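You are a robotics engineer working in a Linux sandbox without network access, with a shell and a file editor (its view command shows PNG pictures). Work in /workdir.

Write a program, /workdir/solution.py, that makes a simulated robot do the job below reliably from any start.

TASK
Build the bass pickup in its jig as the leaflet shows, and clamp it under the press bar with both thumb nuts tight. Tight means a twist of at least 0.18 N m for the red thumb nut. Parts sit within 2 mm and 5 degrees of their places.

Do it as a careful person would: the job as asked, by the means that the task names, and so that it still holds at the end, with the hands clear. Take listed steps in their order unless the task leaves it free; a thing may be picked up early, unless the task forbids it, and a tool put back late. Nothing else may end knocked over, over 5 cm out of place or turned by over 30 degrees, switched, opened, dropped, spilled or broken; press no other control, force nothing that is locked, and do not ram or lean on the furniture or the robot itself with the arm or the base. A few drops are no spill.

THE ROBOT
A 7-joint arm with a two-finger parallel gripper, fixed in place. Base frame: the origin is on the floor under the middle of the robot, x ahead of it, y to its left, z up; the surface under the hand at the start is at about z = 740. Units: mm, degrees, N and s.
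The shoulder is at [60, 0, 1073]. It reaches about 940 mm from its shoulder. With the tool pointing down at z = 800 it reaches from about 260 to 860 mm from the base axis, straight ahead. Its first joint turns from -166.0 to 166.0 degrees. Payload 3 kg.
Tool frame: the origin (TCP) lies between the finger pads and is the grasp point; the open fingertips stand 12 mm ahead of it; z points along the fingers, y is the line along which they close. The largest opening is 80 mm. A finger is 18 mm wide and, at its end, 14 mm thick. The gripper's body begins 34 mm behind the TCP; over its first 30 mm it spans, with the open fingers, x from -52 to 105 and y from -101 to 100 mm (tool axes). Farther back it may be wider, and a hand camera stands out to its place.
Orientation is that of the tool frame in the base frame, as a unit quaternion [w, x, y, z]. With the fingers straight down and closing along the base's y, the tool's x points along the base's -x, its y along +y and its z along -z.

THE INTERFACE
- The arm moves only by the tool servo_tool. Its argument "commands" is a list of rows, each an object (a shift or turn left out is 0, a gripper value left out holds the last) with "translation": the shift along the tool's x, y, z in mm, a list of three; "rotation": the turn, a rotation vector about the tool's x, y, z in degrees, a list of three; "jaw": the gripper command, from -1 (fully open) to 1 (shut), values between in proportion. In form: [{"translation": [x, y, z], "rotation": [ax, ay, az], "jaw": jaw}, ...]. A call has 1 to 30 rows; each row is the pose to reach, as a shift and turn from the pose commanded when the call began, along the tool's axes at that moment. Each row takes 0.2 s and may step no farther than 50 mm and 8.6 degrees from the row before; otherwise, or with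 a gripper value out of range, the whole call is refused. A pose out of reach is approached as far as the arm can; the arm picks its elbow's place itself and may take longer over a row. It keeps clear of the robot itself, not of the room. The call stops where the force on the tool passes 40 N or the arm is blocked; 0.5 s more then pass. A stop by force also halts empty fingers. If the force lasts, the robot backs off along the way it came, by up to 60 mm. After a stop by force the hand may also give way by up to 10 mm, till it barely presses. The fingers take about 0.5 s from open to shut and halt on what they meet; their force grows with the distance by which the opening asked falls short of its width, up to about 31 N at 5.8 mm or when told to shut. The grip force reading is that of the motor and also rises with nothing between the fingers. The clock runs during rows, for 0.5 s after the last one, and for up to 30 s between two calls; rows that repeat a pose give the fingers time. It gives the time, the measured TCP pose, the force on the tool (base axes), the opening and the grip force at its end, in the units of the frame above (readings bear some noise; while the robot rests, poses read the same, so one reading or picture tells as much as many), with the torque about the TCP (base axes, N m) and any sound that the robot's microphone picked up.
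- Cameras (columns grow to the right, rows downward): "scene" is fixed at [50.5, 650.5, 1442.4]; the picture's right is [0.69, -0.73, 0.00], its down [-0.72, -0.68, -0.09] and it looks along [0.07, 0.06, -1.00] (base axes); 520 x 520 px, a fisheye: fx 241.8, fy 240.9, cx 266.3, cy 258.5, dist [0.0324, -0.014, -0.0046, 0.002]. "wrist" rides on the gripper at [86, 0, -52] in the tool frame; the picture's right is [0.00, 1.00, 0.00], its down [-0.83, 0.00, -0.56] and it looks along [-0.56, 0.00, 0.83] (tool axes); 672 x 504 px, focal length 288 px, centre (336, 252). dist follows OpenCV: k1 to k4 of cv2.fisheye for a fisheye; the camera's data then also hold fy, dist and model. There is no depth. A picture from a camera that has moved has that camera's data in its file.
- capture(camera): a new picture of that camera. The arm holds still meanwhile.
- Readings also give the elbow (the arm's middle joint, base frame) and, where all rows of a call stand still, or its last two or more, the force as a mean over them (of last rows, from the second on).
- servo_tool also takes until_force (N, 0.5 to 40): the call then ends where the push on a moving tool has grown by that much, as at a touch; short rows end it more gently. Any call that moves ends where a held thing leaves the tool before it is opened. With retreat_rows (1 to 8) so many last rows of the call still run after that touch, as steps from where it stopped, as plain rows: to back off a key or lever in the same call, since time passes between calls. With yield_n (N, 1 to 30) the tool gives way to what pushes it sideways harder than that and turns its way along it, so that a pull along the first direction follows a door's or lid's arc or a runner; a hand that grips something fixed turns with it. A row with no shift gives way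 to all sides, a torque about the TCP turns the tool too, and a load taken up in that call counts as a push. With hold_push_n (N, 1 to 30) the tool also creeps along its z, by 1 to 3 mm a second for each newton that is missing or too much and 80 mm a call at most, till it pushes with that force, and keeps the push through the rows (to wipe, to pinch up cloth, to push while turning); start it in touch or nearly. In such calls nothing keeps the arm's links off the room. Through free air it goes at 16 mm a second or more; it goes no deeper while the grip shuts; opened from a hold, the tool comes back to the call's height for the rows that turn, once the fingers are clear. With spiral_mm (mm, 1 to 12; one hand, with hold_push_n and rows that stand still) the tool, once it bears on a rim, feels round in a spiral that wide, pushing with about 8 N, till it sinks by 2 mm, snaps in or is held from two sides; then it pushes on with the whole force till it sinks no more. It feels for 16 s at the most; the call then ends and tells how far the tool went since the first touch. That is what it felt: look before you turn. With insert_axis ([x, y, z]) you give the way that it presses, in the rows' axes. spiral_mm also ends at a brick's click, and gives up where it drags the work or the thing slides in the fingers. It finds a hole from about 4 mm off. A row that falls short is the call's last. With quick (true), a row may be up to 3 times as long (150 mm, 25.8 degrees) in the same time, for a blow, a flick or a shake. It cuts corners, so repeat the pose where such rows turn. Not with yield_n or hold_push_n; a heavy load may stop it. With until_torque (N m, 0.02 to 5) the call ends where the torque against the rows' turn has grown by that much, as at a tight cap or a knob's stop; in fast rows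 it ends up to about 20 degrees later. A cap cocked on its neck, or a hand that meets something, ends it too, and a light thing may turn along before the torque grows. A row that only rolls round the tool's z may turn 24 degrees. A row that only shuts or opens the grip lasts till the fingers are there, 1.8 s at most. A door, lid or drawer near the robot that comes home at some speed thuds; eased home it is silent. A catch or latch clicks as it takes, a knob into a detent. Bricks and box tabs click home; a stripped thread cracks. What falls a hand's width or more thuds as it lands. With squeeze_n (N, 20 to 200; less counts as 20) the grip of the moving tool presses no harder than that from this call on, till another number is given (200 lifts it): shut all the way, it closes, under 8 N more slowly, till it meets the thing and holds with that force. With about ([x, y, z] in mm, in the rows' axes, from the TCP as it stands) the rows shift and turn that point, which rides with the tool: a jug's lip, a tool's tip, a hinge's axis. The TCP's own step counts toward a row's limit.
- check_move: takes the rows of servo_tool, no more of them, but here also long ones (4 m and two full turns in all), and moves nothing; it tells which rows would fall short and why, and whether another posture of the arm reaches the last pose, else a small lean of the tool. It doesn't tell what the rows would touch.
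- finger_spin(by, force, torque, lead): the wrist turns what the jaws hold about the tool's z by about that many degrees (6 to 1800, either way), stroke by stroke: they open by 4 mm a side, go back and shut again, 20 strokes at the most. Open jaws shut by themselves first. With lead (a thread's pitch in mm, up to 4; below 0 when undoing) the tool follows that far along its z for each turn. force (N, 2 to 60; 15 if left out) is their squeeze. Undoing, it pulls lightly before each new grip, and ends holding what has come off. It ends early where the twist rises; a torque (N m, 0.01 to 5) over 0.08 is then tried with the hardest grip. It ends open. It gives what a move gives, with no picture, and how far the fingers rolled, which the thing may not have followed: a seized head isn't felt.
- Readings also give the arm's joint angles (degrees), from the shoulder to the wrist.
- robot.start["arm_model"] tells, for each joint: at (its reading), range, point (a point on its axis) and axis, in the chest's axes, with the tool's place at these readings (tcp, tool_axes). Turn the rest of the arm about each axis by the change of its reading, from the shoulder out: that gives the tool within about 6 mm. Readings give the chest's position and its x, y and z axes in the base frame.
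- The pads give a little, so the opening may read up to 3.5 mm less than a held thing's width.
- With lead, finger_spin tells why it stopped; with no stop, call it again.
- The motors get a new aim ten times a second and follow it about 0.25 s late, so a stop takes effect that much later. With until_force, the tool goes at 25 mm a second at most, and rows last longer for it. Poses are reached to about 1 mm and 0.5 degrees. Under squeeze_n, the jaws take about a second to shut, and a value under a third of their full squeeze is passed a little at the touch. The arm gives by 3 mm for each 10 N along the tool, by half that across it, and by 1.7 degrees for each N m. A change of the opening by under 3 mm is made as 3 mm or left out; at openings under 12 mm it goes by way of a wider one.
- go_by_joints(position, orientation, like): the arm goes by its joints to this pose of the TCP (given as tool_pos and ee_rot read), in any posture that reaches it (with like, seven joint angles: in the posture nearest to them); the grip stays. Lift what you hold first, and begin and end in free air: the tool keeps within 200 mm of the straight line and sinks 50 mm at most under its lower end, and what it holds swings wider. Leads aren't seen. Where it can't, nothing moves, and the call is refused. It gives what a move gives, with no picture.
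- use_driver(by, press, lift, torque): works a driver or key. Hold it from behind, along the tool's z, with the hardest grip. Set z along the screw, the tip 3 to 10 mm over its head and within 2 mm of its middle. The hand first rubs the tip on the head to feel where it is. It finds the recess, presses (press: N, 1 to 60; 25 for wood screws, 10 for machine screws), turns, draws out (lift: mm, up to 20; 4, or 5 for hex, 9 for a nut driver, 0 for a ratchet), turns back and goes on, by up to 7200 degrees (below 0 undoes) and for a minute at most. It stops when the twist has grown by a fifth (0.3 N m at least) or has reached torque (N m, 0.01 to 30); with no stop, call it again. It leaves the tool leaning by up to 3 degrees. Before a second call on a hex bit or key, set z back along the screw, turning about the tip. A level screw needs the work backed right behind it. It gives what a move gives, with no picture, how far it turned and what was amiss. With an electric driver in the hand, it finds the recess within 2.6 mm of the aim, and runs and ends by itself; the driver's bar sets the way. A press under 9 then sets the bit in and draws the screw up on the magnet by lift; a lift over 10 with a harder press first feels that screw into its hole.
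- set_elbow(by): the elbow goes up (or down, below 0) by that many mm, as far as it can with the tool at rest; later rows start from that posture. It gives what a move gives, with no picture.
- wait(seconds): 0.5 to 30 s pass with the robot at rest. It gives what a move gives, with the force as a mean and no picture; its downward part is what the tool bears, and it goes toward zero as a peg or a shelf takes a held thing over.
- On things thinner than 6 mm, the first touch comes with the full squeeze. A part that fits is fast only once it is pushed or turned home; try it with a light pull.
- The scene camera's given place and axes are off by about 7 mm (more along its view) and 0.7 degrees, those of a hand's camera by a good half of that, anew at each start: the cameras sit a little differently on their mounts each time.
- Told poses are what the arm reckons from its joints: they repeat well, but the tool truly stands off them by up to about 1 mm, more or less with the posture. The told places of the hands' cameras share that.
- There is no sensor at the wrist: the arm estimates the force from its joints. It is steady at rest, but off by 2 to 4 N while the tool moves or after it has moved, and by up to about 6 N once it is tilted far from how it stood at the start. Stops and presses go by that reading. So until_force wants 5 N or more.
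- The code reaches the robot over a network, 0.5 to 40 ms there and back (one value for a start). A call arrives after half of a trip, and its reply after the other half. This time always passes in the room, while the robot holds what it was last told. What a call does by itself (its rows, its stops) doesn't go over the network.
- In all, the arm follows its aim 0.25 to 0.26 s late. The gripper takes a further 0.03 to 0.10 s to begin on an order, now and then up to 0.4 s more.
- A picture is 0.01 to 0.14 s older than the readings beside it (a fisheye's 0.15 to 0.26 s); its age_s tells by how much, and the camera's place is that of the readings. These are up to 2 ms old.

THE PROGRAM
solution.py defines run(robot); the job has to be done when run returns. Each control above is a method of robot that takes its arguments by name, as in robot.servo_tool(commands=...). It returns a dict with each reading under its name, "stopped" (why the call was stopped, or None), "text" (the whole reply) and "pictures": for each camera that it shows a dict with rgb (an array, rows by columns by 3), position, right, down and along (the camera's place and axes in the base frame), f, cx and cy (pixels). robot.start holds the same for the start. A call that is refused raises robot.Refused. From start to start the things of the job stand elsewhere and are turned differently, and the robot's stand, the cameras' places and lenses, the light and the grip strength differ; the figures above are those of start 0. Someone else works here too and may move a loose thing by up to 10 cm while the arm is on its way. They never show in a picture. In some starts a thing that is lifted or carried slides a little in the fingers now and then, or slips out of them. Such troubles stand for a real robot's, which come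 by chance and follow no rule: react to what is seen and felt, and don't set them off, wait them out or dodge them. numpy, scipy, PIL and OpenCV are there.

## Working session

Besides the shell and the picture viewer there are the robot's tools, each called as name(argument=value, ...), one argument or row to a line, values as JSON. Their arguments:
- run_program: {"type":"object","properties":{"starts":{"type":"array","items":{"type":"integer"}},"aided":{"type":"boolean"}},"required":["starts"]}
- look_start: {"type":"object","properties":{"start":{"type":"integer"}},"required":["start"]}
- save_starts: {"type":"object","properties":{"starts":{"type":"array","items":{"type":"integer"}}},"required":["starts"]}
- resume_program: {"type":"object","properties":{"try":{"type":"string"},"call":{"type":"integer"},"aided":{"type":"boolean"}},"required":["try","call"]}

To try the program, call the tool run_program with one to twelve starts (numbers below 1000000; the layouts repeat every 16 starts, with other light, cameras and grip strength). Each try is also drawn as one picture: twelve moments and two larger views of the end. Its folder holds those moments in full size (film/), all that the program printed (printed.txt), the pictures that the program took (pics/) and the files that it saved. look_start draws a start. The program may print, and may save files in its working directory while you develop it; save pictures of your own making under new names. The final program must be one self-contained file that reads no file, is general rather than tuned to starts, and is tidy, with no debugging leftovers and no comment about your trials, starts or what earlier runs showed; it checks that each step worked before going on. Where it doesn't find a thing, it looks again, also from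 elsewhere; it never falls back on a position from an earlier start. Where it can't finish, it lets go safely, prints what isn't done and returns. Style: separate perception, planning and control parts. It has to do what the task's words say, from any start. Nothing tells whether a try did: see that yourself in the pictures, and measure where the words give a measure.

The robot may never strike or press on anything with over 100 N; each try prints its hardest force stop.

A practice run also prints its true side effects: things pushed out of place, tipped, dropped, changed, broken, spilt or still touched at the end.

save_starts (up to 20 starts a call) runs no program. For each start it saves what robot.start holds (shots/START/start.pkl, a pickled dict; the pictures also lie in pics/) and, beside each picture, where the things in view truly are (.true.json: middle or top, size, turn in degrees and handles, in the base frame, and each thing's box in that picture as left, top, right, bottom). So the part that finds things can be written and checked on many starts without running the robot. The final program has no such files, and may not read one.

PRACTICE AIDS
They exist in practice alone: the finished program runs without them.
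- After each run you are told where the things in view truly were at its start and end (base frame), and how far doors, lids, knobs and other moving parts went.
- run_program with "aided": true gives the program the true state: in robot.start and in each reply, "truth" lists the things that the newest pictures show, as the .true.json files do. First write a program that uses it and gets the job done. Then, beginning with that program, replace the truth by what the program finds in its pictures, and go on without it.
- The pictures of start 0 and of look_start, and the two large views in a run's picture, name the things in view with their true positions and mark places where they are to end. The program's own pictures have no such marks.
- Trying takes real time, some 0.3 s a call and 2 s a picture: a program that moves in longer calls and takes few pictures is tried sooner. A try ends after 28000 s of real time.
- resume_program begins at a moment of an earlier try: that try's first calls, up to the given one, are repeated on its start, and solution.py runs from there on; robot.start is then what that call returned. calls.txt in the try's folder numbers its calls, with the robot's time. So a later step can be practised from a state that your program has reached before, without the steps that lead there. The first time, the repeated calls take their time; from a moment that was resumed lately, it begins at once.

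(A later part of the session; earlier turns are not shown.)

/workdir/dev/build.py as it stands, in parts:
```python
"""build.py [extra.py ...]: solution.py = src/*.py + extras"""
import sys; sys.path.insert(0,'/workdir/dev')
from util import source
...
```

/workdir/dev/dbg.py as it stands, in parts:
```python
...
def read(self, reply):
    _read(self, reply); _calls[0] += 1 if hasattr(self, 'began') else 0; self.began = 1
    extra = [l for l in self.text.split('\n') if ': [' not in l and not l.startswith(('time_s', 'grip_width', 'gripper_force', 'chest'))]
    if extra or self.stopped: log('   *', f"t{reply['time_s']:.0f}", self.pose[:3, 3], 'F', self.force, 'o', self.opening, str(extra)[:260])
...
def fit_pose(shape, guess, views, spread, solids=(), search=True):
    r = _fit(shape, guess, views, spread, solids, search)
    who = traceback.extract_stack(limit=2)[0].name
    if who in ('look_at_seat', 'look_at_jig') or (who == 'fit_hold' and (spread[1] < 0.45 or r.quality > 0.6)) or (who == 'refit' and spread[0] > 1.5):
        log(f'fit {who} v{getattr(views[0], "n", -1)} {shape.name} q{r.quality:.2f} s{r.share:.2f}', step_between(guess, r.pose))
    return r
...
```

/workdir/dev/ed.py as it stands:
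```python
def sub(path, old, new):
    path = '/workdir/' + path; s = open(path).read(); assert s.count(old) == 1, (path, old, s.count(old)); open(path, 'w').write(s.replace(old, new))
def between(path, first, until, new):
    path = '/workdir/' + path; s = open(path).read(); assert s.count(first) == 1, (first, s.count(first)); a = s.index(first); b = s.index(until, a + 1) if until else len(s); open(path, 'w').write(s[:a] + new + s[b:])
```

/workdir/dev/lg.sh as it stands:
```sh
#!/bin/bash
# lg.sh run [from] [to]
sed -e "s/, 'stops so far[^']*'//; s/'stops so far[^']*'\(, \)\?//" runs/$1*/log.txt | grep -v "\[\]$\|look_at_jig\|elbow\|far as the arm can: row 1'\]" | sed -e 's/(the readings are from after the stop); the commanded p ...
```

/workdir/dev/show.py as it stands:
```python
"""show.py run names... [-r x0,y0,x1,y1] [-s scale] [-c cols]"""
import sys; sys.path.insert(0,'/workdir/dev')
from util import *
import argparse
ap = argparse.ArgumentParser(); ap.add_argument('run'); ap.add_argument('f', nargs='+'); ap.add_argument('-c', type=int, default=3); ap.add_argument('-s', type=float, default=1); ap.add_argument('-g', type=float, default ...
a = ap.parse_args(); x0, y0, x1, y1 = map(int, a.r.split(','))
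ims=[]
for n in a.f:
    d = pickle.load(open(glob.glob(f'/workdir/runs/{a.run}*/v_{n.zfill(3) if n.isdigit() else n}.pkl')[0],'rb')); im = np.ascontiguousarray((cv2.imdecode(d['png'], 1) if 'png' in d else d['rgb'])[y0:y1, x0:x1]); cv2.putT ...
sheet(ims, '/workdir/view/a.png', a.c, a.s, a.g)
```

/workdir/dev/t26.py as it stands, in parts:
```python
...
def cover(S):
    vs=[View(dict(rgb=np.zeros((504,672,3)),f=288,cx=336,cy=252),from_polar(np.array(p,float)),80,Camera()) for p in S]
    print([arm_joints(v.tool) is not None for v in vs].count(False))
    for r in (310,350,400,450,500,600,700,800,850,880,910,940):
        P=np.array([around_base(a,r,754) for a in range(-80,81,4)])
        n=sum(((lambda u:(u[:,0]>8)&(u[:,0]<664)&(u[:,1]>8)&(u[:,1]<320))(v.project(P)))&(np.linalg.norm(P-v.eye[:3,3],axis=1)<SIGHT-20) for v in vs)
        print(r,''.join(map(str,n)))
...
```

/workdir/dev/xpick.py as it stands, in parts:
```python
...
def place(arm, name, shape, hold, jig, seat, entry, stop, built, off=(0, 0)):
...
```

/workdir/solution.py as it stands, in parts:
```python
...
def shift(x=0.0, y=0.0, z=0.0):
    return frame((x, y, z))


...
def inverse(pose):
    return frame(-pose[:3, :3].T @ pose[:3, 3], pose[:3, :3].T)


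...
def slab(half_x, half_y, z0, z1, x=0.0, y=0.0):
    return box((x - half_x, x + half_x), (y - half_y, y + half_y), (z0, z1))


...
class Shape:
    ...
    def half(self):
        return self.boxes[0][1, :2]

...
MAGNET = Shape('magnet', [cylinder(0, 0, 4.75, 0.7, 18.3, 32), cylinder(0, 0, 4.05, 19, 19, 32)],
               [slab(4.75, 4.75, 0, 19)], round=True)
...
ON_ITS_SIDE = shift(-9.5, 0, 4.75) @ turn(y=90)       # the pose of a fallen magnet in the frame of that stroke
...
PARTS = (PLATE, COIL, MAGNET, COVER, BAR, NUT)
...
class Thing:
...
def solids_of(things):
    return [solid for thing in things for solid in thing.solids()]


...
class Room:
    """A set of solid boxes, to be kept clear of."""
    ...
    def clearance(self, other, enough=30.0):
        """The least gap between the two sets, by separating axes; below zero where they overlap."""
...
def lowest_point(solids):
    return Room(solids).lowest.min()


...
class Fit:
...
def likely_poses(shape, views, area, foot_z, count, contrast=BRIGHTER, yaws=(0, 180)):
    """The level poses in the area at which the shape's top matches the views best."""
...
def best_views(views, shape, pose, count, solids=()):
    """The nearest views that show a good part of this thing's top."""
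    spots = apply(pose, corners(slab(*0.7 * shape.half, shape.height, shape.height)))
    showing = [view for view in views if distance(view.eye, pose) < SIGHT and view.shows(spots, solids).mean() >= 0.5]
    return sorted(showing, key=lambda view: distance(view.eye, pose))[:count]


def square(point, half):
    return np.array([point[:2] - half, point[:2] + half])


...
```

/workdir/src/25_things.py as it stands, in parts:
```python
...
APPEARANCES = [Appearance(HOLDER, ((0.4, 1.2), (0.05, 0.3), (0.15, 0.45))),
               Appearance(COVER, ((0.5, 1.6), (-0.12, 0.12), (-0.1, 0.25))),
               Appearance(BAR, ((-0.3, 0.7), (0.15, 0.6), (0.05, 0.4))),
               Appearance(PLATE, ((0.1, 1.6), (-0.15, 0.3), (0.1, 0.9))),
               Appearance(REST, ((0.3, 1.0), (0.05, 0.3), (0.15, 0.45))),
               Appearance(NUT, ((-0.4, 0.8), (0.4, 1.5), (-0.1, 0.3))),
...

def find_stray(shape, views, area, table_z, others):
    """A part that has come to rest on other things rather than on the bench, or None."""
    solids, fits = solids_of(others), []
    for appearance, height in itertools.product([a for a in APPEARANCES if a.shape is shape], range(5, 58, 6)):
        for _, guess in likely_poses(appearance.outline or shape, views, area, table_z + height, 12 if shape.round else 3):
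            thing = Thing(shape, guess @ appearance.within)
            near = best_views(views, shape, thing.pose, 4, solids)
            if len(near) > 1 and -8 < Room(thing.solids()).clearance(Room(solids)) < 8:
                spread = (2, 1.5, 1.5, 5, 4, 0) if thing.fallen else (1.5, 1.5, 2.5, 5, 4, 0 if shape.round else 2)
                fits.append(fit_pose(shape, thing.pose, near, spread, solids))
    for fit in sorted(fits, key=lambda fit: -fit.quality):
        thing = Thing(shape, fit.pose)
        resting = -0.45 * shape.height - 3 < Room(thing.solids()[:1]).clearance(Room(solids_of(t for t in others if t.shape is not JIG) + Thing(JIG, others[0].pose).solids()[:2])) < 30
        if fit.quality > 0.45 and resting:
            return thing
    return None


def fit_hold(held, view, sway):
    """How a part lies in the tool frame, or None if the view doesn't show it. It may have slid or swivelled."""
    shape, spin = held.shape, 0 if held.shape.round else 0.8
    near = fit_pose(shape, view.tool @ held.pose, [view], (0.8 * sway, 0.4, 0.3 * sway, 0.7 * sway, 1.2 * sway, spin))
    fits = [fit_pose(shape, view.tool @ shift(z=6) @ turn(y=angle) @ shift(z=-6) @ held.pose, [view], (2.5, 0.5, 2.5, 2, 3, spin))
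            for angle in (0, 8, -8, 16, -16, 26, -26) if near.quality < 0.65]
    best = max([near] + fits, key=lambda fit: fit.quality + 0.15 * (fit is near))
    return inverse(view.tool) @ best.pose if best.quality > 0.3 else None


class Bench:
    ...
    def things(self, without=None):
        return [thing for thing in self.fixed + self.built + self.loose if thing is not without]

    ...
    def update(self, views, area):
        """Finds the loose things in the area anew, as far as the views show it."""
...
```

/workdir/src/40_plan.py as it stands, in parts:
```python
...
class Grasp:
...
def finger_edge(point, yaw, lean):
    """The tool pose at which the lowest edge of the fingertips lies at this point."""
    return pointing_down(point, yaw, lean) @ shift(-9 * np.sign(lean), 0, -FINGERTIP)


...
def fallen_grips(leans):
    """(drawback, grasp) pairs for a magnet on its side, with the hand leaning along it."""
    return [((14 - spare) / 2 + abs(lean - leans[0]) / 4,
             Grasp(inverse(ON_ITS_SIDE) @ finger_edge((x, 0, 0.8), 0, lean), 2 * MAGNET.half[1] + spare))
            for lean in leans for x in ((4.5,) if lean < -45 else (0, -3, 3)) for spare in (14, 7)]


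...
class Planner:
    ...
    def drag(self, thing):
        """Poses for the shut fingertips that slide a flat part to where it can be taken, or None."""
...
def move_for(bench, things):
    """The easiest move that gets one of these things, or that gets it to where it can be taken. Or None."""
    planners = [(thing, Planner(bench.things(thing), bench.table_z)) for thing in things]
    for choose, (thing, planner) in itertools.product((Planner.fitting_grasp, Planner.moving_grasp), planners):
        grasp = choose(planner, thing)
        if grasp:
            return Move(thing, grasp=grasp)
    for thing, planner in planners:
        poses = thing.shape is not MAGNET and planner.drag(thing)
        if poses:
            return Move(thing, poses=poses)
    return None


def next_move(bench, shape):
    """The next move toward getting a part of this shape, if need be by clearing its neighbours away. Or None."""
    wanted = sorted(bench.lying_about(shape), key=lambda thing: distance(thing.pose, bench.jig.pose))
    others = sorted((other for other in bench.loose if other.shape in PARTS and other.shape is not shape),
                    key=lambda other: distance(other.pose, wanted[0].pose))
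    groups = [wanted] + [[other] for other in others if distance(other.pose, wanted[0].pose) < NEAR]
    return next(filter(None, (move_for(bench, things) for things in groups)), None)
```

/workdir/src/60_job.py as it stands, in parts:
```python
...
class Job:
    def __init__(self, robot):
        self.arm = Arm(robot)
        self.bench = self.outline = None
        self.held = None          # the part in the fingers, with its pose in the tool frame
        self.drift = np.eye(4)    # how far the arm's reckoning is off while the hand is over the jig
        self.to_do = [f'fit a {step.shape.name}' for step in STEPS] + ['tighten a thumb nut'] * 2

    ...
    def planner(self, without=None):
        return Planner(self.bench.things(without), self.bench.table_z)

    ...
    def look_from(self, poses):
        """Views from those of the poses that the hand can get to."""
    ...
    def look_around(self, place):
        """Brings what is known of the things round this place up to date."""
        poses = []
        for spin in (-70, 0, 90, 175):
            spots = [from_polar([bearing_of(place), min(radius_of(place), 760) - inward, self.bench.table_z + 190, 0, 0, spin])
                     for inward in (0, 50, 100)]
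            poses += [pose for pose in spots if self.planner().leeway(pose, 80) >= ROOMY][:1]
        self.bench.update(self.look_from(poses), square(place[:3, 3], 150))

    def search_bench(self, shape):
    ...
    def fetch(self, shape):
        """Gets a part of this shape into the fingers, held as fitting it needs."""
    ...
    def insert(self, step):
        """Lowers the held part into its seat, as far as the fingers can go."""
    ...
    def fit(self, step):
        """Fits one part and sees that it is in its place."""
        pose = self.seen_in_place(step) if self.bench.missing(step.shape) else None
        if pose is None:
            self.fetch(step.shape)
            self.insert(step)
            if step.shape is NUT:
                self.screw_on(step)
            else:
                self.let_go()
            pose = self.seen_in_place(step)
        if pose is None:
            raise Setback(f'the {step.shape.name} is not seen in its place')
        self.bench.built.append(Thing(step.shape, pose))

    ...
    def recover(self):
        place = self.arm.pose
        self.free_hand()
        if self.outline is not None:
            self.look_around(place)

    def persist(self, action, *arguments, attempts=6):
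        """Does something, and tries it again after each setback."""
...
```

```bash
cd /workdir; cat dev/ed.py; cat > /tmp/e8.py <<'EOF'
import sys; sys.path.insert(0,'/workdir/dev'); from ed import *
T='src/25_things.py'; P='src/40_plan.py'; J='src/60_job.py'
between(T,'def find_stray(','def fit_hold(','''def find_stray(shape, views, area, table_z, others):
    """A part that has come to rest on other things rather than on the bench, or None."""
    solids, best = solids_of(others), Fit(None, 0.45)
    room = Room(solids)
    for appearance, height in itertools.product([a for a in APPEARANCES if a.shape is shape], range(5, 58, 6)):
        outline = appearance.outline or shape
        crown = inverse(appearance.within) @ shift(z=outline.height)
        for _, guess in likely_poses(outline, views, area, table_z + height, 12 if shape.round else 3):
            thing = Thing(shape, guess @ appearance.within)
            near = best_views(views, shape, thing.pose, 4, solids)
            if len(near) > 1 and Room(thing.solids()).clearance(room) < 8:
                spread = (2, 1.5, 1.5, 5, 4, 0) if thing.fallen else (1.5, 1.5, 2.5, 5, 4, 0 if shape.round else 2)
                fit = fit_pose(shape, thing.pose, near, spread, solids)
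                stands_out = Room([(fit.pose @ crown, slab(1, 1, 0, 1))]).clearance(room) > 1.5
                if stands_out and fit.quality > best.quality:
                    best = fit
    return None if best.pose is None else Thing(shape, best.pose)


''')
open('/workdir/'+T,'a').write('''
    def add_strays(self, views, area):
        """Looks in the area for missing parts that lie on top of other things."""
        for shape in filter(self.missing, PARTS):
            self.loose += filter(None, [find_stray(shape, views, area, self.table_z, self.things())])

    def on_top_of_something(self, thing):
        return lowest_point(thing.solids()) > self.table_z + 3
''')
sub(P,'''    return [((14 - spare) / 2 + abs(lean - leans[0]) / 4,
             Grasp(inverse(ON_ITS_SIDE) @ finger_edge((x, 0, 0.8), 0, lean), 2 * MAGNET.half[1] + spare))
            for lean in leans for x in ((4.5,) if lean < -45 else (0, -3, 3)) for spare in (14, 7)]
''','''    return [((14 - spare) / 2 + abs(lean - leans[0]) / 4 + 2 * height,
             Grasp(inverse(ON_ITS_SIDE) @ finger_edge((x, 0, height), 0, lean), 2 * MAGNET.half[1] + spare))
            for lean in leans for x in ((4.5,) if lean < -45 else (0, -3, 3)) for spare in (14, 7) for height in (0.8, 2.4)]
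''')
sub(P,'poses = thing.shape is not MAGNET and planner.drag(thing)','poses = thing.shape is not MAGNET and not bench.on_top_of_something(thing) and planner.drag(thing)')
sub(P,'''    groups = [wanted] + [[other]''','''    strays = [thing for thing in bench.loose if bench.on_top_of_something(thing)]
    groups = [strays, wanted] + [[other]''')
sub(J,'''        """Brings what is known of the things round this place up to date."""''','''        """Brings what is known of the things round this place up to date. Gives the views and the area that they cover."""''')
sub(J,'''        self.bench.update(self.look_from(poses), square(place[:3, 3], 150))
''','''        views, area = self.look_from(poses), square(place[:3, 3], 150)
        self.bench.update(views, area)
        return views, area
''')
sub(J,'''        if pose is None:
            self.fetch(step.shape)
''','''        if pose is None:
            while self.mishaps:
                self.bench.add_strays(*self.mishaps.pop())
            self.fetch(step.shape)
''')
sub(J,'''            self.look_around(place)

    def persist''','''            self.mishaps = [self.look_around(place)]

    def persist''')
sub(J,'''        self.to_do = [''','''        self.mishaps = []         # views of the place of the last setback, with their area
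        self.to_do = [''')
EOF
python3 /tmp/e8.py; python3 dev/build.py dev/dbg.py; python3 -c "import ast;ast.parse(open('solution.py').read())"; cat dev/build.py
```

```text
def sub(path, old, new):
    path = '/workdir/' + path; s = open(path).read(); assert s.count(old) == 1, (path, old, s.count(old)); open(path, 'w').write(s.replace(old, new))
def between(path, first, until, new):
    path = '/workdir/' + path; s = open(path).read(); assert s.count(first) == 1, (first, s.count(first)); a = s.index(first); b = s.index(until, a + 1) if until else len(s); open(path, 'w').write(s[:a] + new + s[b:])
"""build.py [extra.py ...]: solution.py = src/*.py + extras"""
import sys; sys.path.insert(0,'/workdir/dev')
from util import source
open('/workdir/solution.py','w').write(source()+''.join('\n\n'+open(f).read() for f in sys.argv[1:]))
compile(open('/workdir/solution.py').read(),'solution.py','exec')
```

run_program(
  starts=[62,76,78,92,66,73,69,64,65,67,68,71],
)

```text
start 62: the program ran to its end; ended at 1321 s after 810 calls; force stops 0; side effects: none; picture: runs/019_start62/film.png
truly, at the start (base frame, mm): brass baseplate middle [266.0, 463.0, 752.0], turned -117.0 degrees; wound coil middle [393.0, 680.0, 747.0], turned -38.0 degrees; wound coil middle [410.0, 447.0, 747.0], turned 27.0 degrees; rod magnet middle [499.0, 647.0, 749.0], turned 105.0 degrees; rod magnet middle [421.0, 531.0, 749.0], turned 173.0 degrees; rod magnet middle [724.0, 373.0, 749.0], turned -51.0 degrees; rod magnet middle [729.0, 266.0, 749.0], turned -24.0 degrees; rod magnet middle [759.0, 422.0, 749.0], turned 173.0 degrees; rod magnet middle [561.0, 622.0, 749.0], turned -168.0 degrees; rod magnet middle [797.0, 313.0, 749.0], turned 131.0 degrees;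 rod magnet middle [444.0, 415.0, 749.0], turned 78.0 degrees; pickup cover shell middle [277.0, 771.0, 748.0], turned 114.0 degrees; press bar middle [577.0, 271.0, 746.0], turned -27.0 degrees; red thumb nut middle [520.0, 399.0, 747.0], turned -38.0 degrees; red thumb nut middle [856.0, 389.0, 747.0], turned -5.0 degrees; magnet holder middle [661.0, 343.0, 748.0], turned -45.0 degrees
truly, at the end (base frame, mm): brass baseplate middle [527.0, 526.0, 762.0], turned -45.0 degrees; pickup cover shell middle [527.0, 527.0, 767.0], turned 135.0 degrees; press bar middle [527.0, 527.0, 784.0], turned -45.0 degrees; red thumb nut middle [479.0, 575.0, 798.0], turned -40.0 degrees; red thumb nut middle [575.0, 479.0, 798.0], turned 127.0 degrees; magnet holder middle [661.0, 343.0, 748.0], turned -45.0 degrees; pickup leaflet middle [700.0, 722.0, 873.0], turned -50.0 degrees; plate rest middle [264.0, 530.0, 745.0], turned -13.0 degrees
A thumb nut is tight at about 0.21 N m.
A thumb nut is tight at about 0.37 N m.
The pickup is built and clamped.
real time 1561 s, 810 calls, 124 pictures

start 76: the program ran to its end; ended at 934 s after 476 calls; force stops 0; side effects: none; picture: runs/019_start76/film.png
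truly, at the start (base frame, mm): brass baseplate middle [570.0, 386.0, 754.0], turned -180.0 degrees; wound coil middle [549.0, 217.0, 747.0], turned -75.0 degrees; wound coil middle [747.0, 521.0, 747.0], turned 47.0 degrees; rod magnet middle [723.0, 248.0, 749.0], turned -52.0 degrees; rod magnet middle [563.0, 285.0, 749.0], turned -78.0 degrees; rod magnet middle [689.0, 78.0, 749.0], turned -162.0 degrees; rod magnet middle [698.0, -172.0, 749.0], turned -172.0 degrees; rod magnet middle [732.0, 294.0, 749.0], turned 33.0 degrees; rod magnet middle [673.0, -116.0, 749.0], turned -20.0 degrees; rod magnet middle [765.0, 273.0, 749.0], turned 32.0 degrees; rod magnet middle [420.0, -43.0, 749.0], turned -28.0 degrees; pickup cover shell middle [501.0, 592.0, 748.0], turned 41.0 degrees; press bar middle [747.0, 91.0, 746.0], turned -93.0 degrees; red thumb nut middle [530.0, 136.0, 747.0], turned -40.0 degrees; red thumb nut middle [455.0, 142.0, 747.0], turned 117.0 degrees; plate rest middle [597.0, 431.0, 745.0], turned -96.0 degrees
truly, at the end (base frame, mm): brass baseplate middle [645.0, 200.0, 762.0], turned -90.0 degrees; pickup cover shell middle [646.0, 200.0, 767.0], turned 90.0 degrees; press bar middle [645.0, 200.0, 784.0], turned -90.0 degrees; red thumb nut middle [645.0, 268.0, 798.0], turned -22.0 degrees; red thumb nut middle [645.0, 132.0, 798.0], turned 97.0 degrees; magnet holder middle [610.0, -25.0, 748.0], turned -90.0 degrees; pickup leaflet middle [887.0, 244.0, 873.0], turned -90.0 degrees; plate rest middle [597.0, 432.0, 745.0], turned -97.0 degrees
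A thumb nut is tight at about 0.40 N m.
A thumb nut is tight at about 0.38 N m.
The pickup is built and clamped.
real time 1024 s, 476 calls, 116 pictures

start 78: the program ran to its end; ended at 909 s after 453 calls; force stops 0; side effects: none; picture: runs/019_start78/film.png
truly, at the start (base frame, mm): brass baseplate middle [266.0, 463.0, 752.0], turned -117.0 degrees; wound coil middle [393.0, 680.0, 747.0], turned -38.0 degrees; wound coil middle [410.0, 447.0, 747.0], turned 27.0 degrees; rod magnet middle [499.0, 647.0, 749.0], turned 105.0 degrees; rod magnet middle [421.0, 531.0, 749.0], turned 173.0 degrees; rod magnet middle [724.0, 373.0, 749.0], turned -51.0 degrees; rod magnet middle [729.0, 266.0, 749.0], turned -24.0 degrees; rod magnet middle [759.0, 422.0, 749.0], turned 173.0 degrees; rod magnet middle [561.0, 622.0, 749.0], turned -168.0 degrees; rod magnet middle [797.0, 313.0, 749.0], turned 131.0 degrees; rod magnet middle [444.0, 415.0, 749.0], turned 78.0 degrees; pickup cover shell middle [277.0, 771.0, 748.0], turned 114.0 degrees; press bar middle [577.0, 271.0, 746.0], turned -27.0 degrees; red thumb nut middle [520.0, 399.0, 747.0], turned -38.0 degrees; red thumb nut middle [856.0, 389.0, 747.0], turned -5.0 degrees; plate rest middle [264.0, 530.0, 745.0], turned -13.0 degrees
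truly, at the end (base frame, mm): brass baseplate middle [527.0, 526.0, 762.0], turned -45.0 degrees; pickup cover shell middle [527.0, 527.0, 767.0], turned 135.0 degrees; press bar middle [527.0, 527.0, 784.0], turned -45.0 degrees; red thumb nut middle [479.0, 575.0, 798.0], turned -14.0 degrees; red thumb nut middle [575.0, 479.0, 798.0], turned 116.0 degrees; magnet holder middle [661.0, 343.0, 748.0], turned -45.0 degrees; pickup leaflet middle [700.0, 722.0, 873.0], turned -50.0 degrees; plate rest middle [264.0, 530.0, 745.0], turned -13.0 degrees
A thumb nut is tight at about 0.41 N m.
A thumb nut is tight at about 0.36 N m.
The pickup is built and clamped.
real time 984 s, 453 calls, 118 pictures

start 92: the program ran to its end; ended at 1497 s after 937 calls; force stops 0; side effects: none; picture: runs/019_start92/film.png
truly, at the start (base frame, mm): brass baseplate middle [570.0, 386.0, 754.0], turned -180.0 degrees; wound coil middle [549.0, 217.0, 747.0], turned -75.0 degrees; wound coil middle [747.0, 521.0, 747.0], turned 47.0 degrees; rod magnet middle [723.0, 248.0, 749.0], turned -52.0 degrees; rod magnet middle [563.0, 285.0, 749.0], turned -78.0 degrees; rod magnet middle [689.0, 78.0, 749.0], turned -162.0 degrees; rod magnet middle [698.0, -172.0, 749.0], turned -172.0 degrees; rod magnet middle [732.0, 294.0, 749.0], turned 33.0 degrees; rod magnet middle [673.0, -116.0, 749.0], turned -20.0 degrees; rod magnet middle [765.0, 273.0, 749.0], turned 32.0 degrees; rod magnet middle [420.0, -43.0, 749.0], turned -28.0 degrees; pickup cover shell middle [501.0, 592.0, 748.0], turned 41.0 degrees; press bar middle [747.0, 91.0, 746.0], turned -93.0 degrees; red thumb nut middle [530.0, 136.0, 747.0], turned -40.0 degrees; red thumb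 nut middle [455.0, 142.0, 747.0], turned 117.0 degrees; plate rest middle [597.0, 431.0, 745.0], turned -96.0 degrees
truly, at the end (base frame, mm): brass baseplate middle [645.0, 200.0, 762.0], turned -90.0 degrees; pickup cover shell middle [646.0, 200.0, 767.0], turned 90.0 degrees; press bar middle [645.0, 201.0, 784.0], turned -90.0 degrees; red thumb nut middle [645.0, 268.0, 798.0], turned -23.0 degrees; red thumb nut middle [645.0, 132.0, 798.0], turned 85.0 degrees; magnet holder middle [610.0, -25.0, 748.0], turned -90.0 degrees; pickup leaflet middle [887.0, 244.0, 873.0], turned -90.0 degrees; plate rest middle [597.0, 432.0, 745.0], turned -97.0 degrees
Trying again: a move fell short (stopped in row 4: the held thing left the tool; the commanded pose is now the measured one).
Trying again: a move fell short (stopped in row 14: the held thing left the tool; the commanded pose is now the measured one).
Trying again: a move fell short (stopped in row 20: the held thing left the tool; the commanded pose is now the measured one).
Trying again: a move fell short (stopped in row 11: the held thing left the tool; the commanded pose is now the measured one).
A thumb nut is tight at about 0.19 N m.
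A thumb nut is tight at about 0.30 N m.
The pickup is built and clamped.
real time 1602 s, 937 calls, 160 pictures

start 66: the program ran to its end; ended at 891 s after 459 calls; force stops 0; side effects: none; picture: runs/019_start66/film.png
truly, at the start (base frame, mm): brass baseplate middle [583.0, 414.0, 753.0], turned 154.0 degrees; wound coil middle [734.0, 192.0, 747.0], turned -63.0 degrees; wound coil middle [531.0, 161.0, 747.0], turned 131.0 degrees; rod magnet middle [441.0, -26.0, 749.0], turned -19.0 degrees; rod magnet middle [682.0, 64.0, 749.0], turned -28.0 degrees; rod magnet middle [530.0, 259.0, 749.0], turned -159.0 degrees; rod magnet middle [748.0, 72.0, 749.0], turned 46.0 degrees; rod magnet middle [578.0, 280.0, 749.0], turned 143.0 degrees; rod magnet middle [383.0, 17.0, 749.0], turned -82.0 degrees; rod magnet middle [601.0, 85.0, 749.0], turned 20.0 degrees; rod magnet middle [493.0, -69.0, 749.0], turned 33.0 degrees; pickup cover shell middle [710.0, 498.0, 748.0], turned 109.0 degrees; press bar middle [891.0, -81.0, 746.0], turned -163.0 degrees; red thumb nut middle [619.0, -221.0, 747.0], turned -34.0 degrees; red thumb nut middle [704.0, -103.0, 747.0], turned 26.0 degrees; magnet holder middle [610.0, -25.0, 748.0], turned -90.0 degrees
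truly, at the end (base frame, mm): brass baseplate middle [645.0, 200.0, 762.0], turned 90.0 degrees; pickup cover shell middle [645.0, 200.0, 767.0], turned 90.0 degrees; press bar middle [645.0, 201.0, 784.0], turned -90.0 degrees; red thumb nut middle [645.0, 132.0, 798.0], turned -10.0 degrees; red thumb nut middle [645.0, 268.0, 798.0], turned 30.0 degrees; magnet holder middle [610.0, -25.0, 748.0], turned -90.0 degrees; pickup leaflet middle [897.0, 256.0, 873.0], turned -95.0 degrees; plate rest middle [627.0, 415.0, 745.0], turned -103.0 degrees
A thumb nut is tight at about 0.26 N m.
A thumb nut is tight at about 0.34 N m.
The pickup is built and clamped.
real time 1016 s, 459 calls, 114 pictures

start 73: the program ran to its end; ended at 871 s after 412 calls; force stops 0; side effects: none; picture: runs/019_start73/film.png
truly, at the start (base frame, mm): brass baseplate middle [599.0, 457.0, 753.0], turned -125.0 degrees; wound coil middle [751.0, 540.0, 747.0], turned 88.0 degrees; wound coil middle [452.0, 469.0, 747.0], turned -24.0 degrees; rod magnet middle [579.0, -40.0, 749.0], turned -50.0 degrees; rod magnet middle [469.0, 61.0, 749.0], turned 159.0 degrees; rod magnet middle [718.0, 209.0, 749.0], turned 142.0 degrees; rod magnet middle [514.0, 10.0, 749.0], turned 155.0 degrees; rod magnet middle [510.0, 168.0, 749.0], turned -160.0 degrees; rod magnet middle [743.0, 359.0, 749.0], turned 81.0 degrees; rod magnet middle [735.0, 63.0, 749.0], turned 131.0 degrees; rod magnet middle [550.0, 292.0, 749.0], turned -175.0 degrees; pickup cover shell middle [639.0, 633.0, 748.0], turned -49.0 degrees; press bar middle [789.0, -5.0, 746.0], turned 167.0 degrees; red thumb nut middle [518.0, 236.0, 747.0], turned -84.0 degrees; red thumb nut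 middle [709.0, -91.0, 747.0], turned -141.0 degrees; magnet holder middle [610.0, 75.0, 748.0], turned -90.0 degrees
truly, at the end (base frame, mm): brass baseplate middle [645.0, 300.0, 762.0], turned 90.0 degrees; pickup cover shell middle [646.0, 300.0, 767.0], turned -90.0 degrees; press bar middle [645.0, 300.0, 784.0], turned -90.0 degrees; red thumb nut middle [645.0, 368.0, 798.0], turned -154.0 degrees; red thumb nut middle [645.0, 232.0, 798.0], turned -134.0 degrees; magnet holder middle [610.0, 75.0, 748.0], turned -90.0 degrees; pickup leaflet middle [902.0, 362.0, 873.0], turned -95.0 degrees; plate rest middle [584.0, 517.0, 745.0], turned -88.0 degrees
A thumb nut is tight at about 0.38 N m.
A thumb nut is tight at about 0.39 N m.
The pickup is built and clamped.
real time 954 s, 412 calls, 114 pictures

start 69: the program ran to its end; ended at 840 s after 408 calls; force stops 0; side effects: none; picture: runs/019_start69/film.png
truly, at the start (base frame, mm): brass baseplate middle [437.0, 684.0, 746.0], turned -18.0 degrees; wound coil middle [437.0, 379.0, 747.0], turned -41.0 degrees; wound coil middle [333.0, 480.0, 747.0], turned -16.0 degrees; rod magnet middle [540.0, 572.0, 749.0], turned -74.0 degrees; rod magnet middle [686.0, 488.0, 749.0], turned -16.0 degrees; rod magnet middle [717.0, 522.0, 749.0], turned 19.0 degrees; rod magnet middle [521.0, 426.0, 749.0], turned -37.0 degrees; rod magnet middle [589.0, 580.0, 749.0], turned -3.0 degrees; rod magnet middle [736.0, 406.0, 749.0], turned 18.0 degrees; pickup cover shell middle [233.0, 692.0, 748.0], turned -162.0 degrees; press bar middle [493.0, 210.0, 746.0], turned 145.0 degrees; red thumb nut middle [867.0, 216.0, 747.0], turned -125.0 degrees; red thumb nut middle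 [788.0, 316.0, 747.0], turned -32.0 degrees; plate rest middle [414.0, 555.0, 745.0], turned -45.0 degrees
truly, at the end (base frame, mm): brass baseplate middle [597.0, 456.0, 762.0], turned -45.0 degrees; pickup cover shell middle [598.0, 456.0, 767.0], turned 135.0 degrees; press bar middle [598.0, 456.0, 784.0], turned 135.0 degrees; red thumb nut middle [646.0, 408.0, 798.0], turned -91.0 degrees; red thumb nut middle [549.0, 504.0, 798.0], turned 13.0 degrees; magnet holder middle [732.0, 272.0, 748.0], turned -45.0 degrees; pickup leaflet middle [765.0, 668.0, 873.0], turned -48.0 degrees; plate rest middle [414.0, 555.0, 745.0], turned -45.0 degrees
A thumb nut is tight at about 0.39 N m.
A thumb nut is tight at about 0.40 N m.
The pickup is built and clamped.
real time 922 s, 408 calls, 110 pictures

start 64: the program ran to its end; ended at 732 s after 466 calls; force stops 0; side effects: none; picture: runs/019_start64/film.png
truly, at the start (base frame, mm): wound coil middle [548.0, 232.0, 747.0], turned 30.0 degrees; wound coil middle [669.0, 477.0, 747.0], turned -31.0 degrees; rod magnet middle [777.0, 56.0, 749.0], turned 62.0 degrees; rod magnet middle [468.0, 49.0, 749.0], turned 139.0 degrees; rod magnet middle [545.0, 158.0, 749.0], turned -25.0 degrees; rod magnet middle [894.0, 78.0, 749.0], turned 47.0 degrees; rod magnet middle [479.0, 166.0, 749.0], turned 120.0 degrees; rod magnet middle [464.0, 20.0, 749.0], turned 17.0 degrees; rod magnet middle [607.0, -25.0, 749.0], turned -66.0 degrees; rod magnet middle [706.0, 382.0, 749.0], turned 14.0 degrees; pickup cover shell middle [534.0, 375.0, 748.0], turned -92.0 degrees; press bar middle [700.0, 100.0, 746.0], turned -93.0 degrees; red thumb nut middle [654.0, -45.0, 747.0],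 turned -86.0 degrees; red thumb nut middle [462.0, -58.0, 747.0], turned -138.0 degrees; magnet holder middle [610.0, 75.0, 748.0], turned -90.0 degrees
truly, at the end (base frame, mm): brass baseplate middle [645.0, 300.0, 762.0], turned 90.0 degrees; wound coil middle [634.0, 299.0, 766.0], turned 90.0 degrees; wound coil middle [656.0, 299.0, 766.0], turned -90.0 degrees; rod magnet middle [700.0, 209.0, 745.0], turned -11.0 degrees; rod magnet middle [634.0, 328.0, 768.0], turned 151.0 degrees; rod magnet middle [634.0, 290.0, 768.0], turned -55.0 degrees; rod magnet middle [656.0, 309.0, 768.0], turned 61.0 degrees; rod magnet middle [634.0, 309.0, 768.0], turned 121.0 degrees; rod magnet middle [656.0, 290.0, 768.0], turned -12.0 degrees; rod magnet middle [657.0, 271.0, 768.0], turned -54.0 degrees; rod magnet middle [634.0, 271.0, 768.0], turned -77.0 degrees; pickup cover shell middle [534.0, 375.0, 748.0], turned -92.0 degrees; press bar middle [519.0, 20.0, 746.0], turned -90.0 degrees; red thumb nut middle [654.0, -45.0, 747.0], turned -86.0 degrees; red thumb nut middle [462.0, -58.0, 747.0], turned -138.0 degrees; pickup leaflet middle [878.0, 351.0, 873.0], turned -90.0 degrees
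Trying again: a move fell short (stopped in row 9: the held thing left the tool; the commanded pose is now the measured one).
Trying again: a move fell short (stopped in row 12: the held thing left the tool; the commanded pose is now the measured one).
Trying again: a move fell short (stopped in row 7: the held thing left the tool; the commanded pose is now the measured one).
Trying again: the magnet is out of reach.
Trying again: the magnet is out of reach.
Trying again: the magnet is out of reach.
Trying again: the magnet is out of reach.
Trying again: the magnet is out of reach.
Stopped: the magnet is out of reach. Not done: fit a magnet, fit a cover, fit a press bar, fit a thumb nut, fit a thumb nut, tighten a thumb nut, tighten a thumb nut.
real time 751 s, 466 calls, 155 pictures

start 65: the program ran to its end; ended at 960 s after 470 calls; force stops 0; side effects: none; picture: runs/019_start65/film.png
truly, at the start (base frame, mm): brass baseplate middle [714.0, 432.0, 746.0], turned 144.0 degrees; wound coil middle [458.0, 174.0, 747.0], turned -67.0 degrees; wound coil middle [720.0, 230.0, 747.0], turned 94.0 degrees; rod magnet middle [435.0, 77.0, 749.0], turned -83.0 degrees; rod magnet middle [633.0, -180.0, 749.0], turned -119.0 degrees; rod magnet middle [580.0, 315.0, 749.0], turned -26.0 degrees; rod magnet middle [586.0, -137.0, 749.0], turned -7.0 degrees; rod magnet middle [696.0, -257.0, 749.0], turned 19.0 degrees; rod magnet middle [697.0, -87.0, 749.0], turned 35.0 degrees; rod magnet middle [743.0, -68.0, 749.0], turned 117.0 degrees; rod magnet middle [436.0, -197.0, 749.0], turned -33.0 degrees; pickup cover shell middle [572.0, 530.0, 748.0], turned -131.0 degrees; press bar middle [852.0, -151.0, 746.0], turned -160.0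 degrees; red thumb nut middle [494.0, -9.0, 747.0], turned -170.0 degrees; red thumb nut middle [554.0, 188.0, 747.0], turned -84.0 degrees; plate rest middle [585.0, 400.0, 745.0], turned -90.0 degrees
truly, at the end (base frame, mm): brass baseplate middle [645.0, 200.0, 762.0], turned 90.0 degrees; pickup cover shell middle [645.0, 200.0, 767.0], turned -90.0 degrees; press bar middle [645.0, 200.0, 784.0], turned -90.0 degrees; red thumb nut middle [645.0, 132.0, 798.0], turned 175.0 degrees; red thumb nut middle [645.0, 268.0, 798.0], turned -39.0 degrees; magnet holder middle [610.0, -25.0, 748.0], turned -90.0 degrees; pickup leaflet middle [928.0, 252.0, 873.0], turned -89.0 degrees; plate rest middle [585.0, 400.0, 745.0], turned -90.0 degrees
Trying again: a move fell short (stopped in row 8: the held thing left the tool; the commanded pose is now the measured one).
Trying again: the magnet is no longer where it was.
A thumb nut is tight at about 0.33 N m.
A thumb nut is tight at about 0.44 N m.
The pickup is built and clamped.
real time 1082 s, 470 calls, 125 pictures

start 67: the program ran to its end; ended at 847 s after 398 calls; force stops 0; side effects: none; picture: runs/019_start67/film.png
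truly, at the start (base frame, mm): brass baseplate middle [457.0, 257.0, 746.0], turned -97.0 degrees; wound coil middle [712.0, 493.0, 747.0], turned -90.0 degrees; wound coil middle [444.0, 512.0, 747.0], turned -110.0 degrees; rod magnet middle [905.0, 88.0, 749.0], turned -153.0 degrees; rod magnet middle [751.0, 395.0, 749.0], turned 77.0 degrees; rod magnet middle [724.0, 293.0, 749.0], turned 79.0 degrees; rod magnet middle [492.0, 176.0, 749.0], turned -50.0 degrees; rod magnet middle [599.0, 189.0, 749.0], turned -31.0 degrees; rod magnet middle [788.0, 42.0, 749.0], turned -4.0 degrees; rod magnet middle [772.0, 282.0, 749.0], turned 111.0 degrees; rod magnet middle [592.0, 417.0, 749.0], turned 165.0 degrees; pickup cover shell middle [567.0, 636.0, 748.0], turned 155.0 degrees; press bar middle [718.0, 65.0, 746.0], turned -104.0 degrees; red thumb nut middle [648.0, -89.0, 747.0], turned 119.0 degrees; red thumb nut middle [475.0, 77.0, 747.0], turned 46.0 degrees; magnet holder middle [610.0, 75.0, 748.0], turned -90.0 degrees
truly, at the end (base frame, mm): brass baseplate middle [645.0, 300.0, 762.0], turned -90.0 degrees; pickup cover shell middle [645.0, 301.0, 767.0], turned 90.0 degrees; press bar middle [645.0, 300.0, 784.0], turned -90.0 degrees; red thumb nut middle [645.0, 232.0, 798.0], turned 121.0 degrees; red thumb nut middle [645.0, 368.0, 798.0], turned 43.0 degrees; magnet holder middle [610.0, 75.0, 748.0], turned -90.0 degrees; pickup leaflet middle [910.0, 372.0, 873.0], turned -88.0 degrees; plate rest middle [585.0, 500.0, 745.0], turned -90.0 degrees
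A thumb nut is tight at about 0.42 N m.
A thumb nut is tight at about 0.62 N m.
The pickup is built and clamped.
real time 926 s, 398 calls, 111 pictures

start 68: the program ran to its end; ended at 882 s after 438 calls; force stops 0; side effects: none; picture: runs/019_start68/film.png
truly, at the start (base frame, mm): brass baseplate middle [498.0, 496.0, 746.0], turned -141.0 degrees; wound coil middle [753.0, 505.0, 747.0], turned -37.0 degrees; wound coil middle [548.0, 358.0, 747.0], turned 39.0 degrees; rod magnet middle [616.0, 273.0, 749.0], turned -154.0 degrees; rod magnet middle [785.0, 293.0, 749.0], turned 82.0 degrees; rod magnet middle [608.0, -11.0, 749.0], turned -98.0 degrees; rod magnet middle [614.0, 220.0, 749.0], turned -113.0 degrees; rod magnet middle [729.0, 218.0, 749.0], turned 114.0 degrees; rod magnet middle [542.0, 261.0, 749.0], turned -29.0 degrees; rod magnet middle [574.0, 162.0, 749.0], turned -127.0 degrees; rod magnet middle [804.0, 371.0, 749.0], turned 171.0 degrees; press bar middle [780.0, 149.0, 746.0], turned -87.0 degrees; red thumb nut middle [510.0, 71.0, 747.0], turned -108.0 degrees; red thumb nut middle [845.0, -19.0, 747.0], turned -58.0 degrees; magnet holder middle [660.0, 125.0, 748.0], turned -90.0 degrees
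truly, at the end (base frame, mm): brass baseplate middle [695.0, 350.0, 762.0], turned -90.0 degrees; pickup cover shell middle [695.0, 350.0, 767.0], turned 90.0 degrees; press bar middle [695.0, 351.0, 784.0], turned -90.0 degrees; red thumb nut middle [695.0, 418.0, 798.0], turned -116.0 degrees; red thumb nut middle [695.0, 282.0, 798.0], turned -72.0 degrees; magnet holder middle [660.0, 125.0, 748.0], turned -90.0 degrees; pickup leaflet middle [942.0, 399.0, 873.0], turned -85.0 degrees; plate rest middle [635.0, 550.0, 745.0], turned -90.0 degrees
Trying again: the coil is no longer where it was.
A thumb nut is tight at about 0.41 N m.
A thumb nut is tight at about 0.32 N m.
The pickup is built and clamped.
real time 953 s, 438 calls, 121 pictures

start 71: the program ran to its end; ended at 889 s after 431 calls; force stops 1, the hardest at 40 N; side effects: none; picture: runs/019_start71/film.png
truly, at the start (base frame, mm): brass baseplate middle [71.0, 747.0, 746.0], turned 139.0 degrees; wound coil middle [547.0, 649.0, 747.0], turned 94.0 degrees; wound coil middle [351.0, 507.0, 747.0], turned 88.0 degrees; rod magnet middle [340.0, 680.0, 749.0], turned -163.0 degrees; rod magnet middle [629.0, 592.0, 749.0], turned -20.0 degrees; rod magnet middle [491.0, 389.0, 749.0], turned 176.0 degrees; rod magnet middle [651.0, 328.0, 749.0], turned -164.0 degrees; rod magnet middle [619.0, 632.0, 749.0], turned 24.0 degrees; rod magnet middle [429.0, 429.0, 749.0], turned -168.0 degrees; rod magnet middle [467.0, 404.0, 749.0], turned 64.0 degrees; rod magnet middle [650.0, 271.0, 749.0], turned 158.0 degrees; pickup cover shell middle [199.0, 657.0, 748.0], turned 122.0 degrees; press bar middle [718.0, 490.0, 746.0], turned -50.0 degrees; red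 thumb nut middle [541.0, 296.0, 747.0], turned -13.0 degrees; red thumb nut middle [748.0, 333.0, 747.0], turned 89.0 degrees; plate rest middle [272.0, 697.0, 745.0], turned -45.0 degrees
truly, at the end (base frame, mm): brass baseplate middle [456.0, 597.0, 762.0], turned 135.0 degrees; pickup cover shell middle [457.0, 598.0, 767.0], turned 136.0 degrees; press bar middle [456.0, 598.0, 784.0], turned -45.0 degrees; red thumb nut middle [408.0, 646.0, 798.0], turned -4.0 degrees; red thumb nut middle [504.0, 549.0, 798.0], turned 107.0 degrees; magnet holder middle [590.0, 414.0, 748.0], turned -45.0 degrees; pickup leaflet middle [642.0, 796.0, 873.0], turned -47.0 degrees; plate rest middle [272.0, 697.0, 745.0], turned -45.0 degrees
A thumb nut is tight at about 0.41 N m.
A thumb nut is tight at about 0.46 N m.
The pickup is built and clamped.
real time 968 s, 431 calls, 119 pictures
```

```bash
cd /workdir; for r in 92 64 65; do echo "== $r"; W=230 ./dev/lg.sh 019_start$r | grep -n -B2 -A6 "^!!" | grep -v "^--" | grep -v "fit refit\|lower(\|lined\|aside\|!!.*fell short" | sed 's/; the commanded pose is now the measured one//' | cut -c1-230 | head -48; done; echo; W=230 ./dev/lg.sh 019_start71 | grep -B6 -A3 "passed\|40 N\|limit" | head -30
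```

```text
== 92
72-* t237 [660.7 480.5 789.4] F [-0.8  0.6  0.2] o 0.0 ['stopped in row 4: the held thing left the tool']
74-recover() #147
75-look_around([660.7 480.5 789.4]) #149 -> [2]
76-fit(coil) #157
77-take(coil@[662.9 481.  739.6]/y95/t0, G[-0.  0. 21.] y0 t0 o36) #158
167-insert(magnet) #267
168-* t391 [667.9 146.2 838.8] F [ 0.   1.7 -0.2] o 0.0 ['stopped in row 14: the held thing left the tool']
170-recover() #268
171-look_around([667.9 146.2 838.8]) #270 -> [2]
172-fit(magnet) #278
173-take(magnet@[419.1 -43.3 739.9]/y0/t0, G[-0. -0. 23.] y60 t0 o24) #278
222-set_down() #340
223-* t499 [696.4 -48.2 789.6] F [-1.8  1.8  1.3] o 0.0 ['stopped in row 20: the held thing left the tool']
225-recover() #341
226-look_around([696.4 -48.2 789.6]) #343 -> [2]
227-fit(magnet) #351
228-take(magnet@[710.  -48.1 744.6]/y158/t90, G[-8.1 -0.   9.5] y-146 t90 o24) #351
241-set_down() #379
242-* t559 [700.9 -47.  787.3] F [-1.7  4.2  1.7] o 0.0 ['stopped in row 11: the held thing left the tool']
244-recover() #380
245-look_around([700.9 -47.  787.3]) #382 -> [2]
246-fit(magnet) #390
247-take(magnet@[769.7 -53.2 744.7]/y-25/t90, G[-8.1 -0.   9.5] y-146 t90 o24) #391
== 64
17-insert(baseplate) #85
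18-* t160 [606.9 473.  829.7] F [ 1.4  0.6 -0.4] o 0.0 ['stopped in row 9: the held thing left the tool']
20-recover() #86
21-look_around([606.9 473.  829.7]) #88
22-update [33, 36] new: [] gone: ['plate rest@[584.9 500.4 740.1]/y90/t0'] -> [2]
23-fit(baseplate) #96
24-seen_in_place(baseplate) #96
25-fit look_at_seat v37 baseplate q0.48 s0.88 [ 0.2  0.1 -0.5 -0.  -0.1 -0. ]
117-insert(magnet) #209
118-* t322 [684.3 261.6 837.5] F [-1.3 -0.1 -0.5] o 0.0 ['stopped in row 12: the held thing left the tool']
120-recover() #210
121-look_around([684.3 261.6 837.5]) #212 -> [2]
122-fit(magnet) #220
123-take(magnet@[468.1  48.5 740. ]/y0/t0, G[-0. -0. 23.] y75 t0 o24) #220
156-insert(magnet) #266
157-* t398 [536.4  83.9 837.2] F [ 0.5 -1.3 -0.9] o 0.0 ['stopped in row 7: the held thing left the tool']
159-recover() #267
160-look_around([536.4  83.9 837.2]) #269 -> [2]
161-fit(magnet) #277
162-take(magnet@[502.3  93.7 744.8]/y113/t90, G[-10.7   0.   17.2] y0 t41 o24) #278
214-* t518 [519.5  20.3 758. ] F [ 0.3 -1.5  1.8] o 34.8 ["stopped in row 8: touch"] -> 6.2
215-look_around([697.1 200.  744.7]) #355 -> [2]
216:!! Setback('the magnet is out of reach')
217-recover() #363
218-look_around([697.1 200.2 929.9]) #365 -> [2]
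219-fit(magnet) #374
220-look_around([699.1 199.6 744.7]) #374 -> [2]
221:!! Setback('the magnet is out of reach')
222-recover() #383
223-look_around([699.3 199.8 929.9]) #385 -> [2]
224-fit(magnet) #394
225-look_around([699.1 199.7 744.7]) #394 -> [2]
226:!! Setback('the magnet is out of reach')
227-recover() #403
228-look_around([699.6 199.3 930.5]) #405 -> [2]
229-fit(magnet) #414
230-look_around([695.8 200.4 744.7]) #414 -> [2]
231:!! Setback('the magnet is out of reach')
232-recover() #423
233-look_around([695.6 200.8 930. ]) #425 -> [2]
234-fit(magnet) #434
235-look_around([699.1 199.7 744.7]) #434 -> [2]
236:!! Setback('the magnet is out of reach')
237-recover() #443
238-look_around([699.2 200.1 929.8]) #445 -> [2]
239-fit(magnet) #454
240-look_around([699.3 199.7 744.7]) #454 -> [2]
241:!! Setback('the magnet is out of reach')
== 65
172-insert(magnet) #239
173-* t345 [723.4 -94.6 808.9] F [ 0.6 -0.2  0. ] o 0.0 ['stopped in row 8: the held thing left the tool']
175-recover() #240
176-look_around([723.4 -94.6 808.9]) #242 -> [2]
177-fit(magnet) #250
178-take(magnet@[ 690.2 -154.3  744.8]/y164/t90, G[-8.1  0.   9.5] y180 t90 o24) #250
179:!! Setback('the magnet is no longer where it was')
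180-recover() #252
181-look_around([ 699.1 -149.5  778.6]) #254 -> [2]
182-fit(magnet) #262
183-take(magnet@[ 690.2 -154.   744.9]/y92/t90, G[-8.1  0.   9.5] y180 t90 o24) #262

fit look_at_seat v95 cover q0.90 s0.39 [ 0.1 -0.3  0.   0.  -0.   0.2] -> [455.1 598.6 758.8]
fit(press bar) #302
drag(press bar@[716.7 491.2 739.8]/y130/t0, [6]) #302
fit refit v96 press bar q0.76 s1.00 [ 0.2 -0.2  0.4 -0.  -0.  -0.2]
lower(11.1, 2.0) #305 -> 0.47
lower(8.0) #306
* t433 [721.8 495.2 766.4] F [-0.3  2.7 -0.8] o 0.0 ['stopped in row 6: the force on the tool passed its limit at 40 N '] -> 4.7
slide([13]) #307 -> True
look_around([678.5 467.9 740.3]) #309 -> [2]
take(press bar@[676.8 467.3 740.2]/y130/t0, G[-0.  0. 15.] y0 t0 o50) #317
```

```bash
cd /workdir; W=230 ./dev/lg.sh 019_start64 22 48 | grep -v "lined\|aside"; python3 dev/show.py 019_start64 33 34 35 36 -s 0.7 -c 2 2>&1 | tail -1
```

```text
update [33, 36] new: [] gone: ['plate rest@[584.9 500.4 740.1]/y90/t0'] -> [2]
fit(baseplate) #96
seen_in_place(baseplate) #96
fit look_at_seat v37 baseplate q0.48 s0.88 [ 0.2  0.1 -0.5 -0.  -0.1 -0. ]
fit look_at_seat v37 baseplate q0.44 s0.88 [-0.3 -0.  -0.   0.   0.  -0. ]
take(baseplate@[595.2 497.9 750.9]/y114/t0, G[ 3.   0.  12.6] y0 t0 o58) #98
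fit refit v38 baseplate q0.86 s1.00 [-0.2 -0.2  0.1  0.  -0.  -0.1]
lower(17.6, 2.0) #102 -> 0.27
fit refit v39 baseplate q0.87 s1.00 [ 0.4  0.1  0.1  0.  -0.  -0.1]
fit fit_hold v40 baseplate q0.86 s0.91 [-0.2 -0.   0.   0.6 -0.1  0.1] -> True
insert(baseplate) #107
fit fit_hold v41 baseplate q0.76 s0.91 [ 0.  -0.1 -0.   0.1  0.1 -0.1]
lower(6.6) #110
* t201 [644.8 303.5 769.2] F [-1.  -1.4  0.9] o 50.2 ["stopped in row 7: touch"] -> 1.9
seen_in_place(baseplate) #112
fit look_at_seat v42 baseplate q0.92 s0.88 [ 0.2 -0.2 -0.3 -0.  -0.2  0.1]
fit look_at_seat v42 baseplate q0.92 s0.88 [-0.  -0.2 -0.   0.   0.   0.1] -> [644.8 300.2 756.4]
fit(coil) #114
take(coil@[547.3 231.6 739.9]/y30/t0, G[-0.  0. 21.] y0 t0 o36) #114
fit refit v43 coil q0.87 s1.00 [ 0.8  0.5 -0.  -0.   0.  -0.2]
lower(18.5, 2.0) #117 -> 0.31
fit refit v44 coil q0.85 s1.00 [ 0.  -0.1  0.2 -0.  -0.   0.1]
fit fit_hold v45 coil q0.87 s0.91 [-0.  -0.1  0.   0.   0.   0.3] -> True
insert(coil) #122
fit fit_hold v46 coil q0.91 s0.91 [ 0.   0.  -0.   0.1 -0.  -0. ]
```

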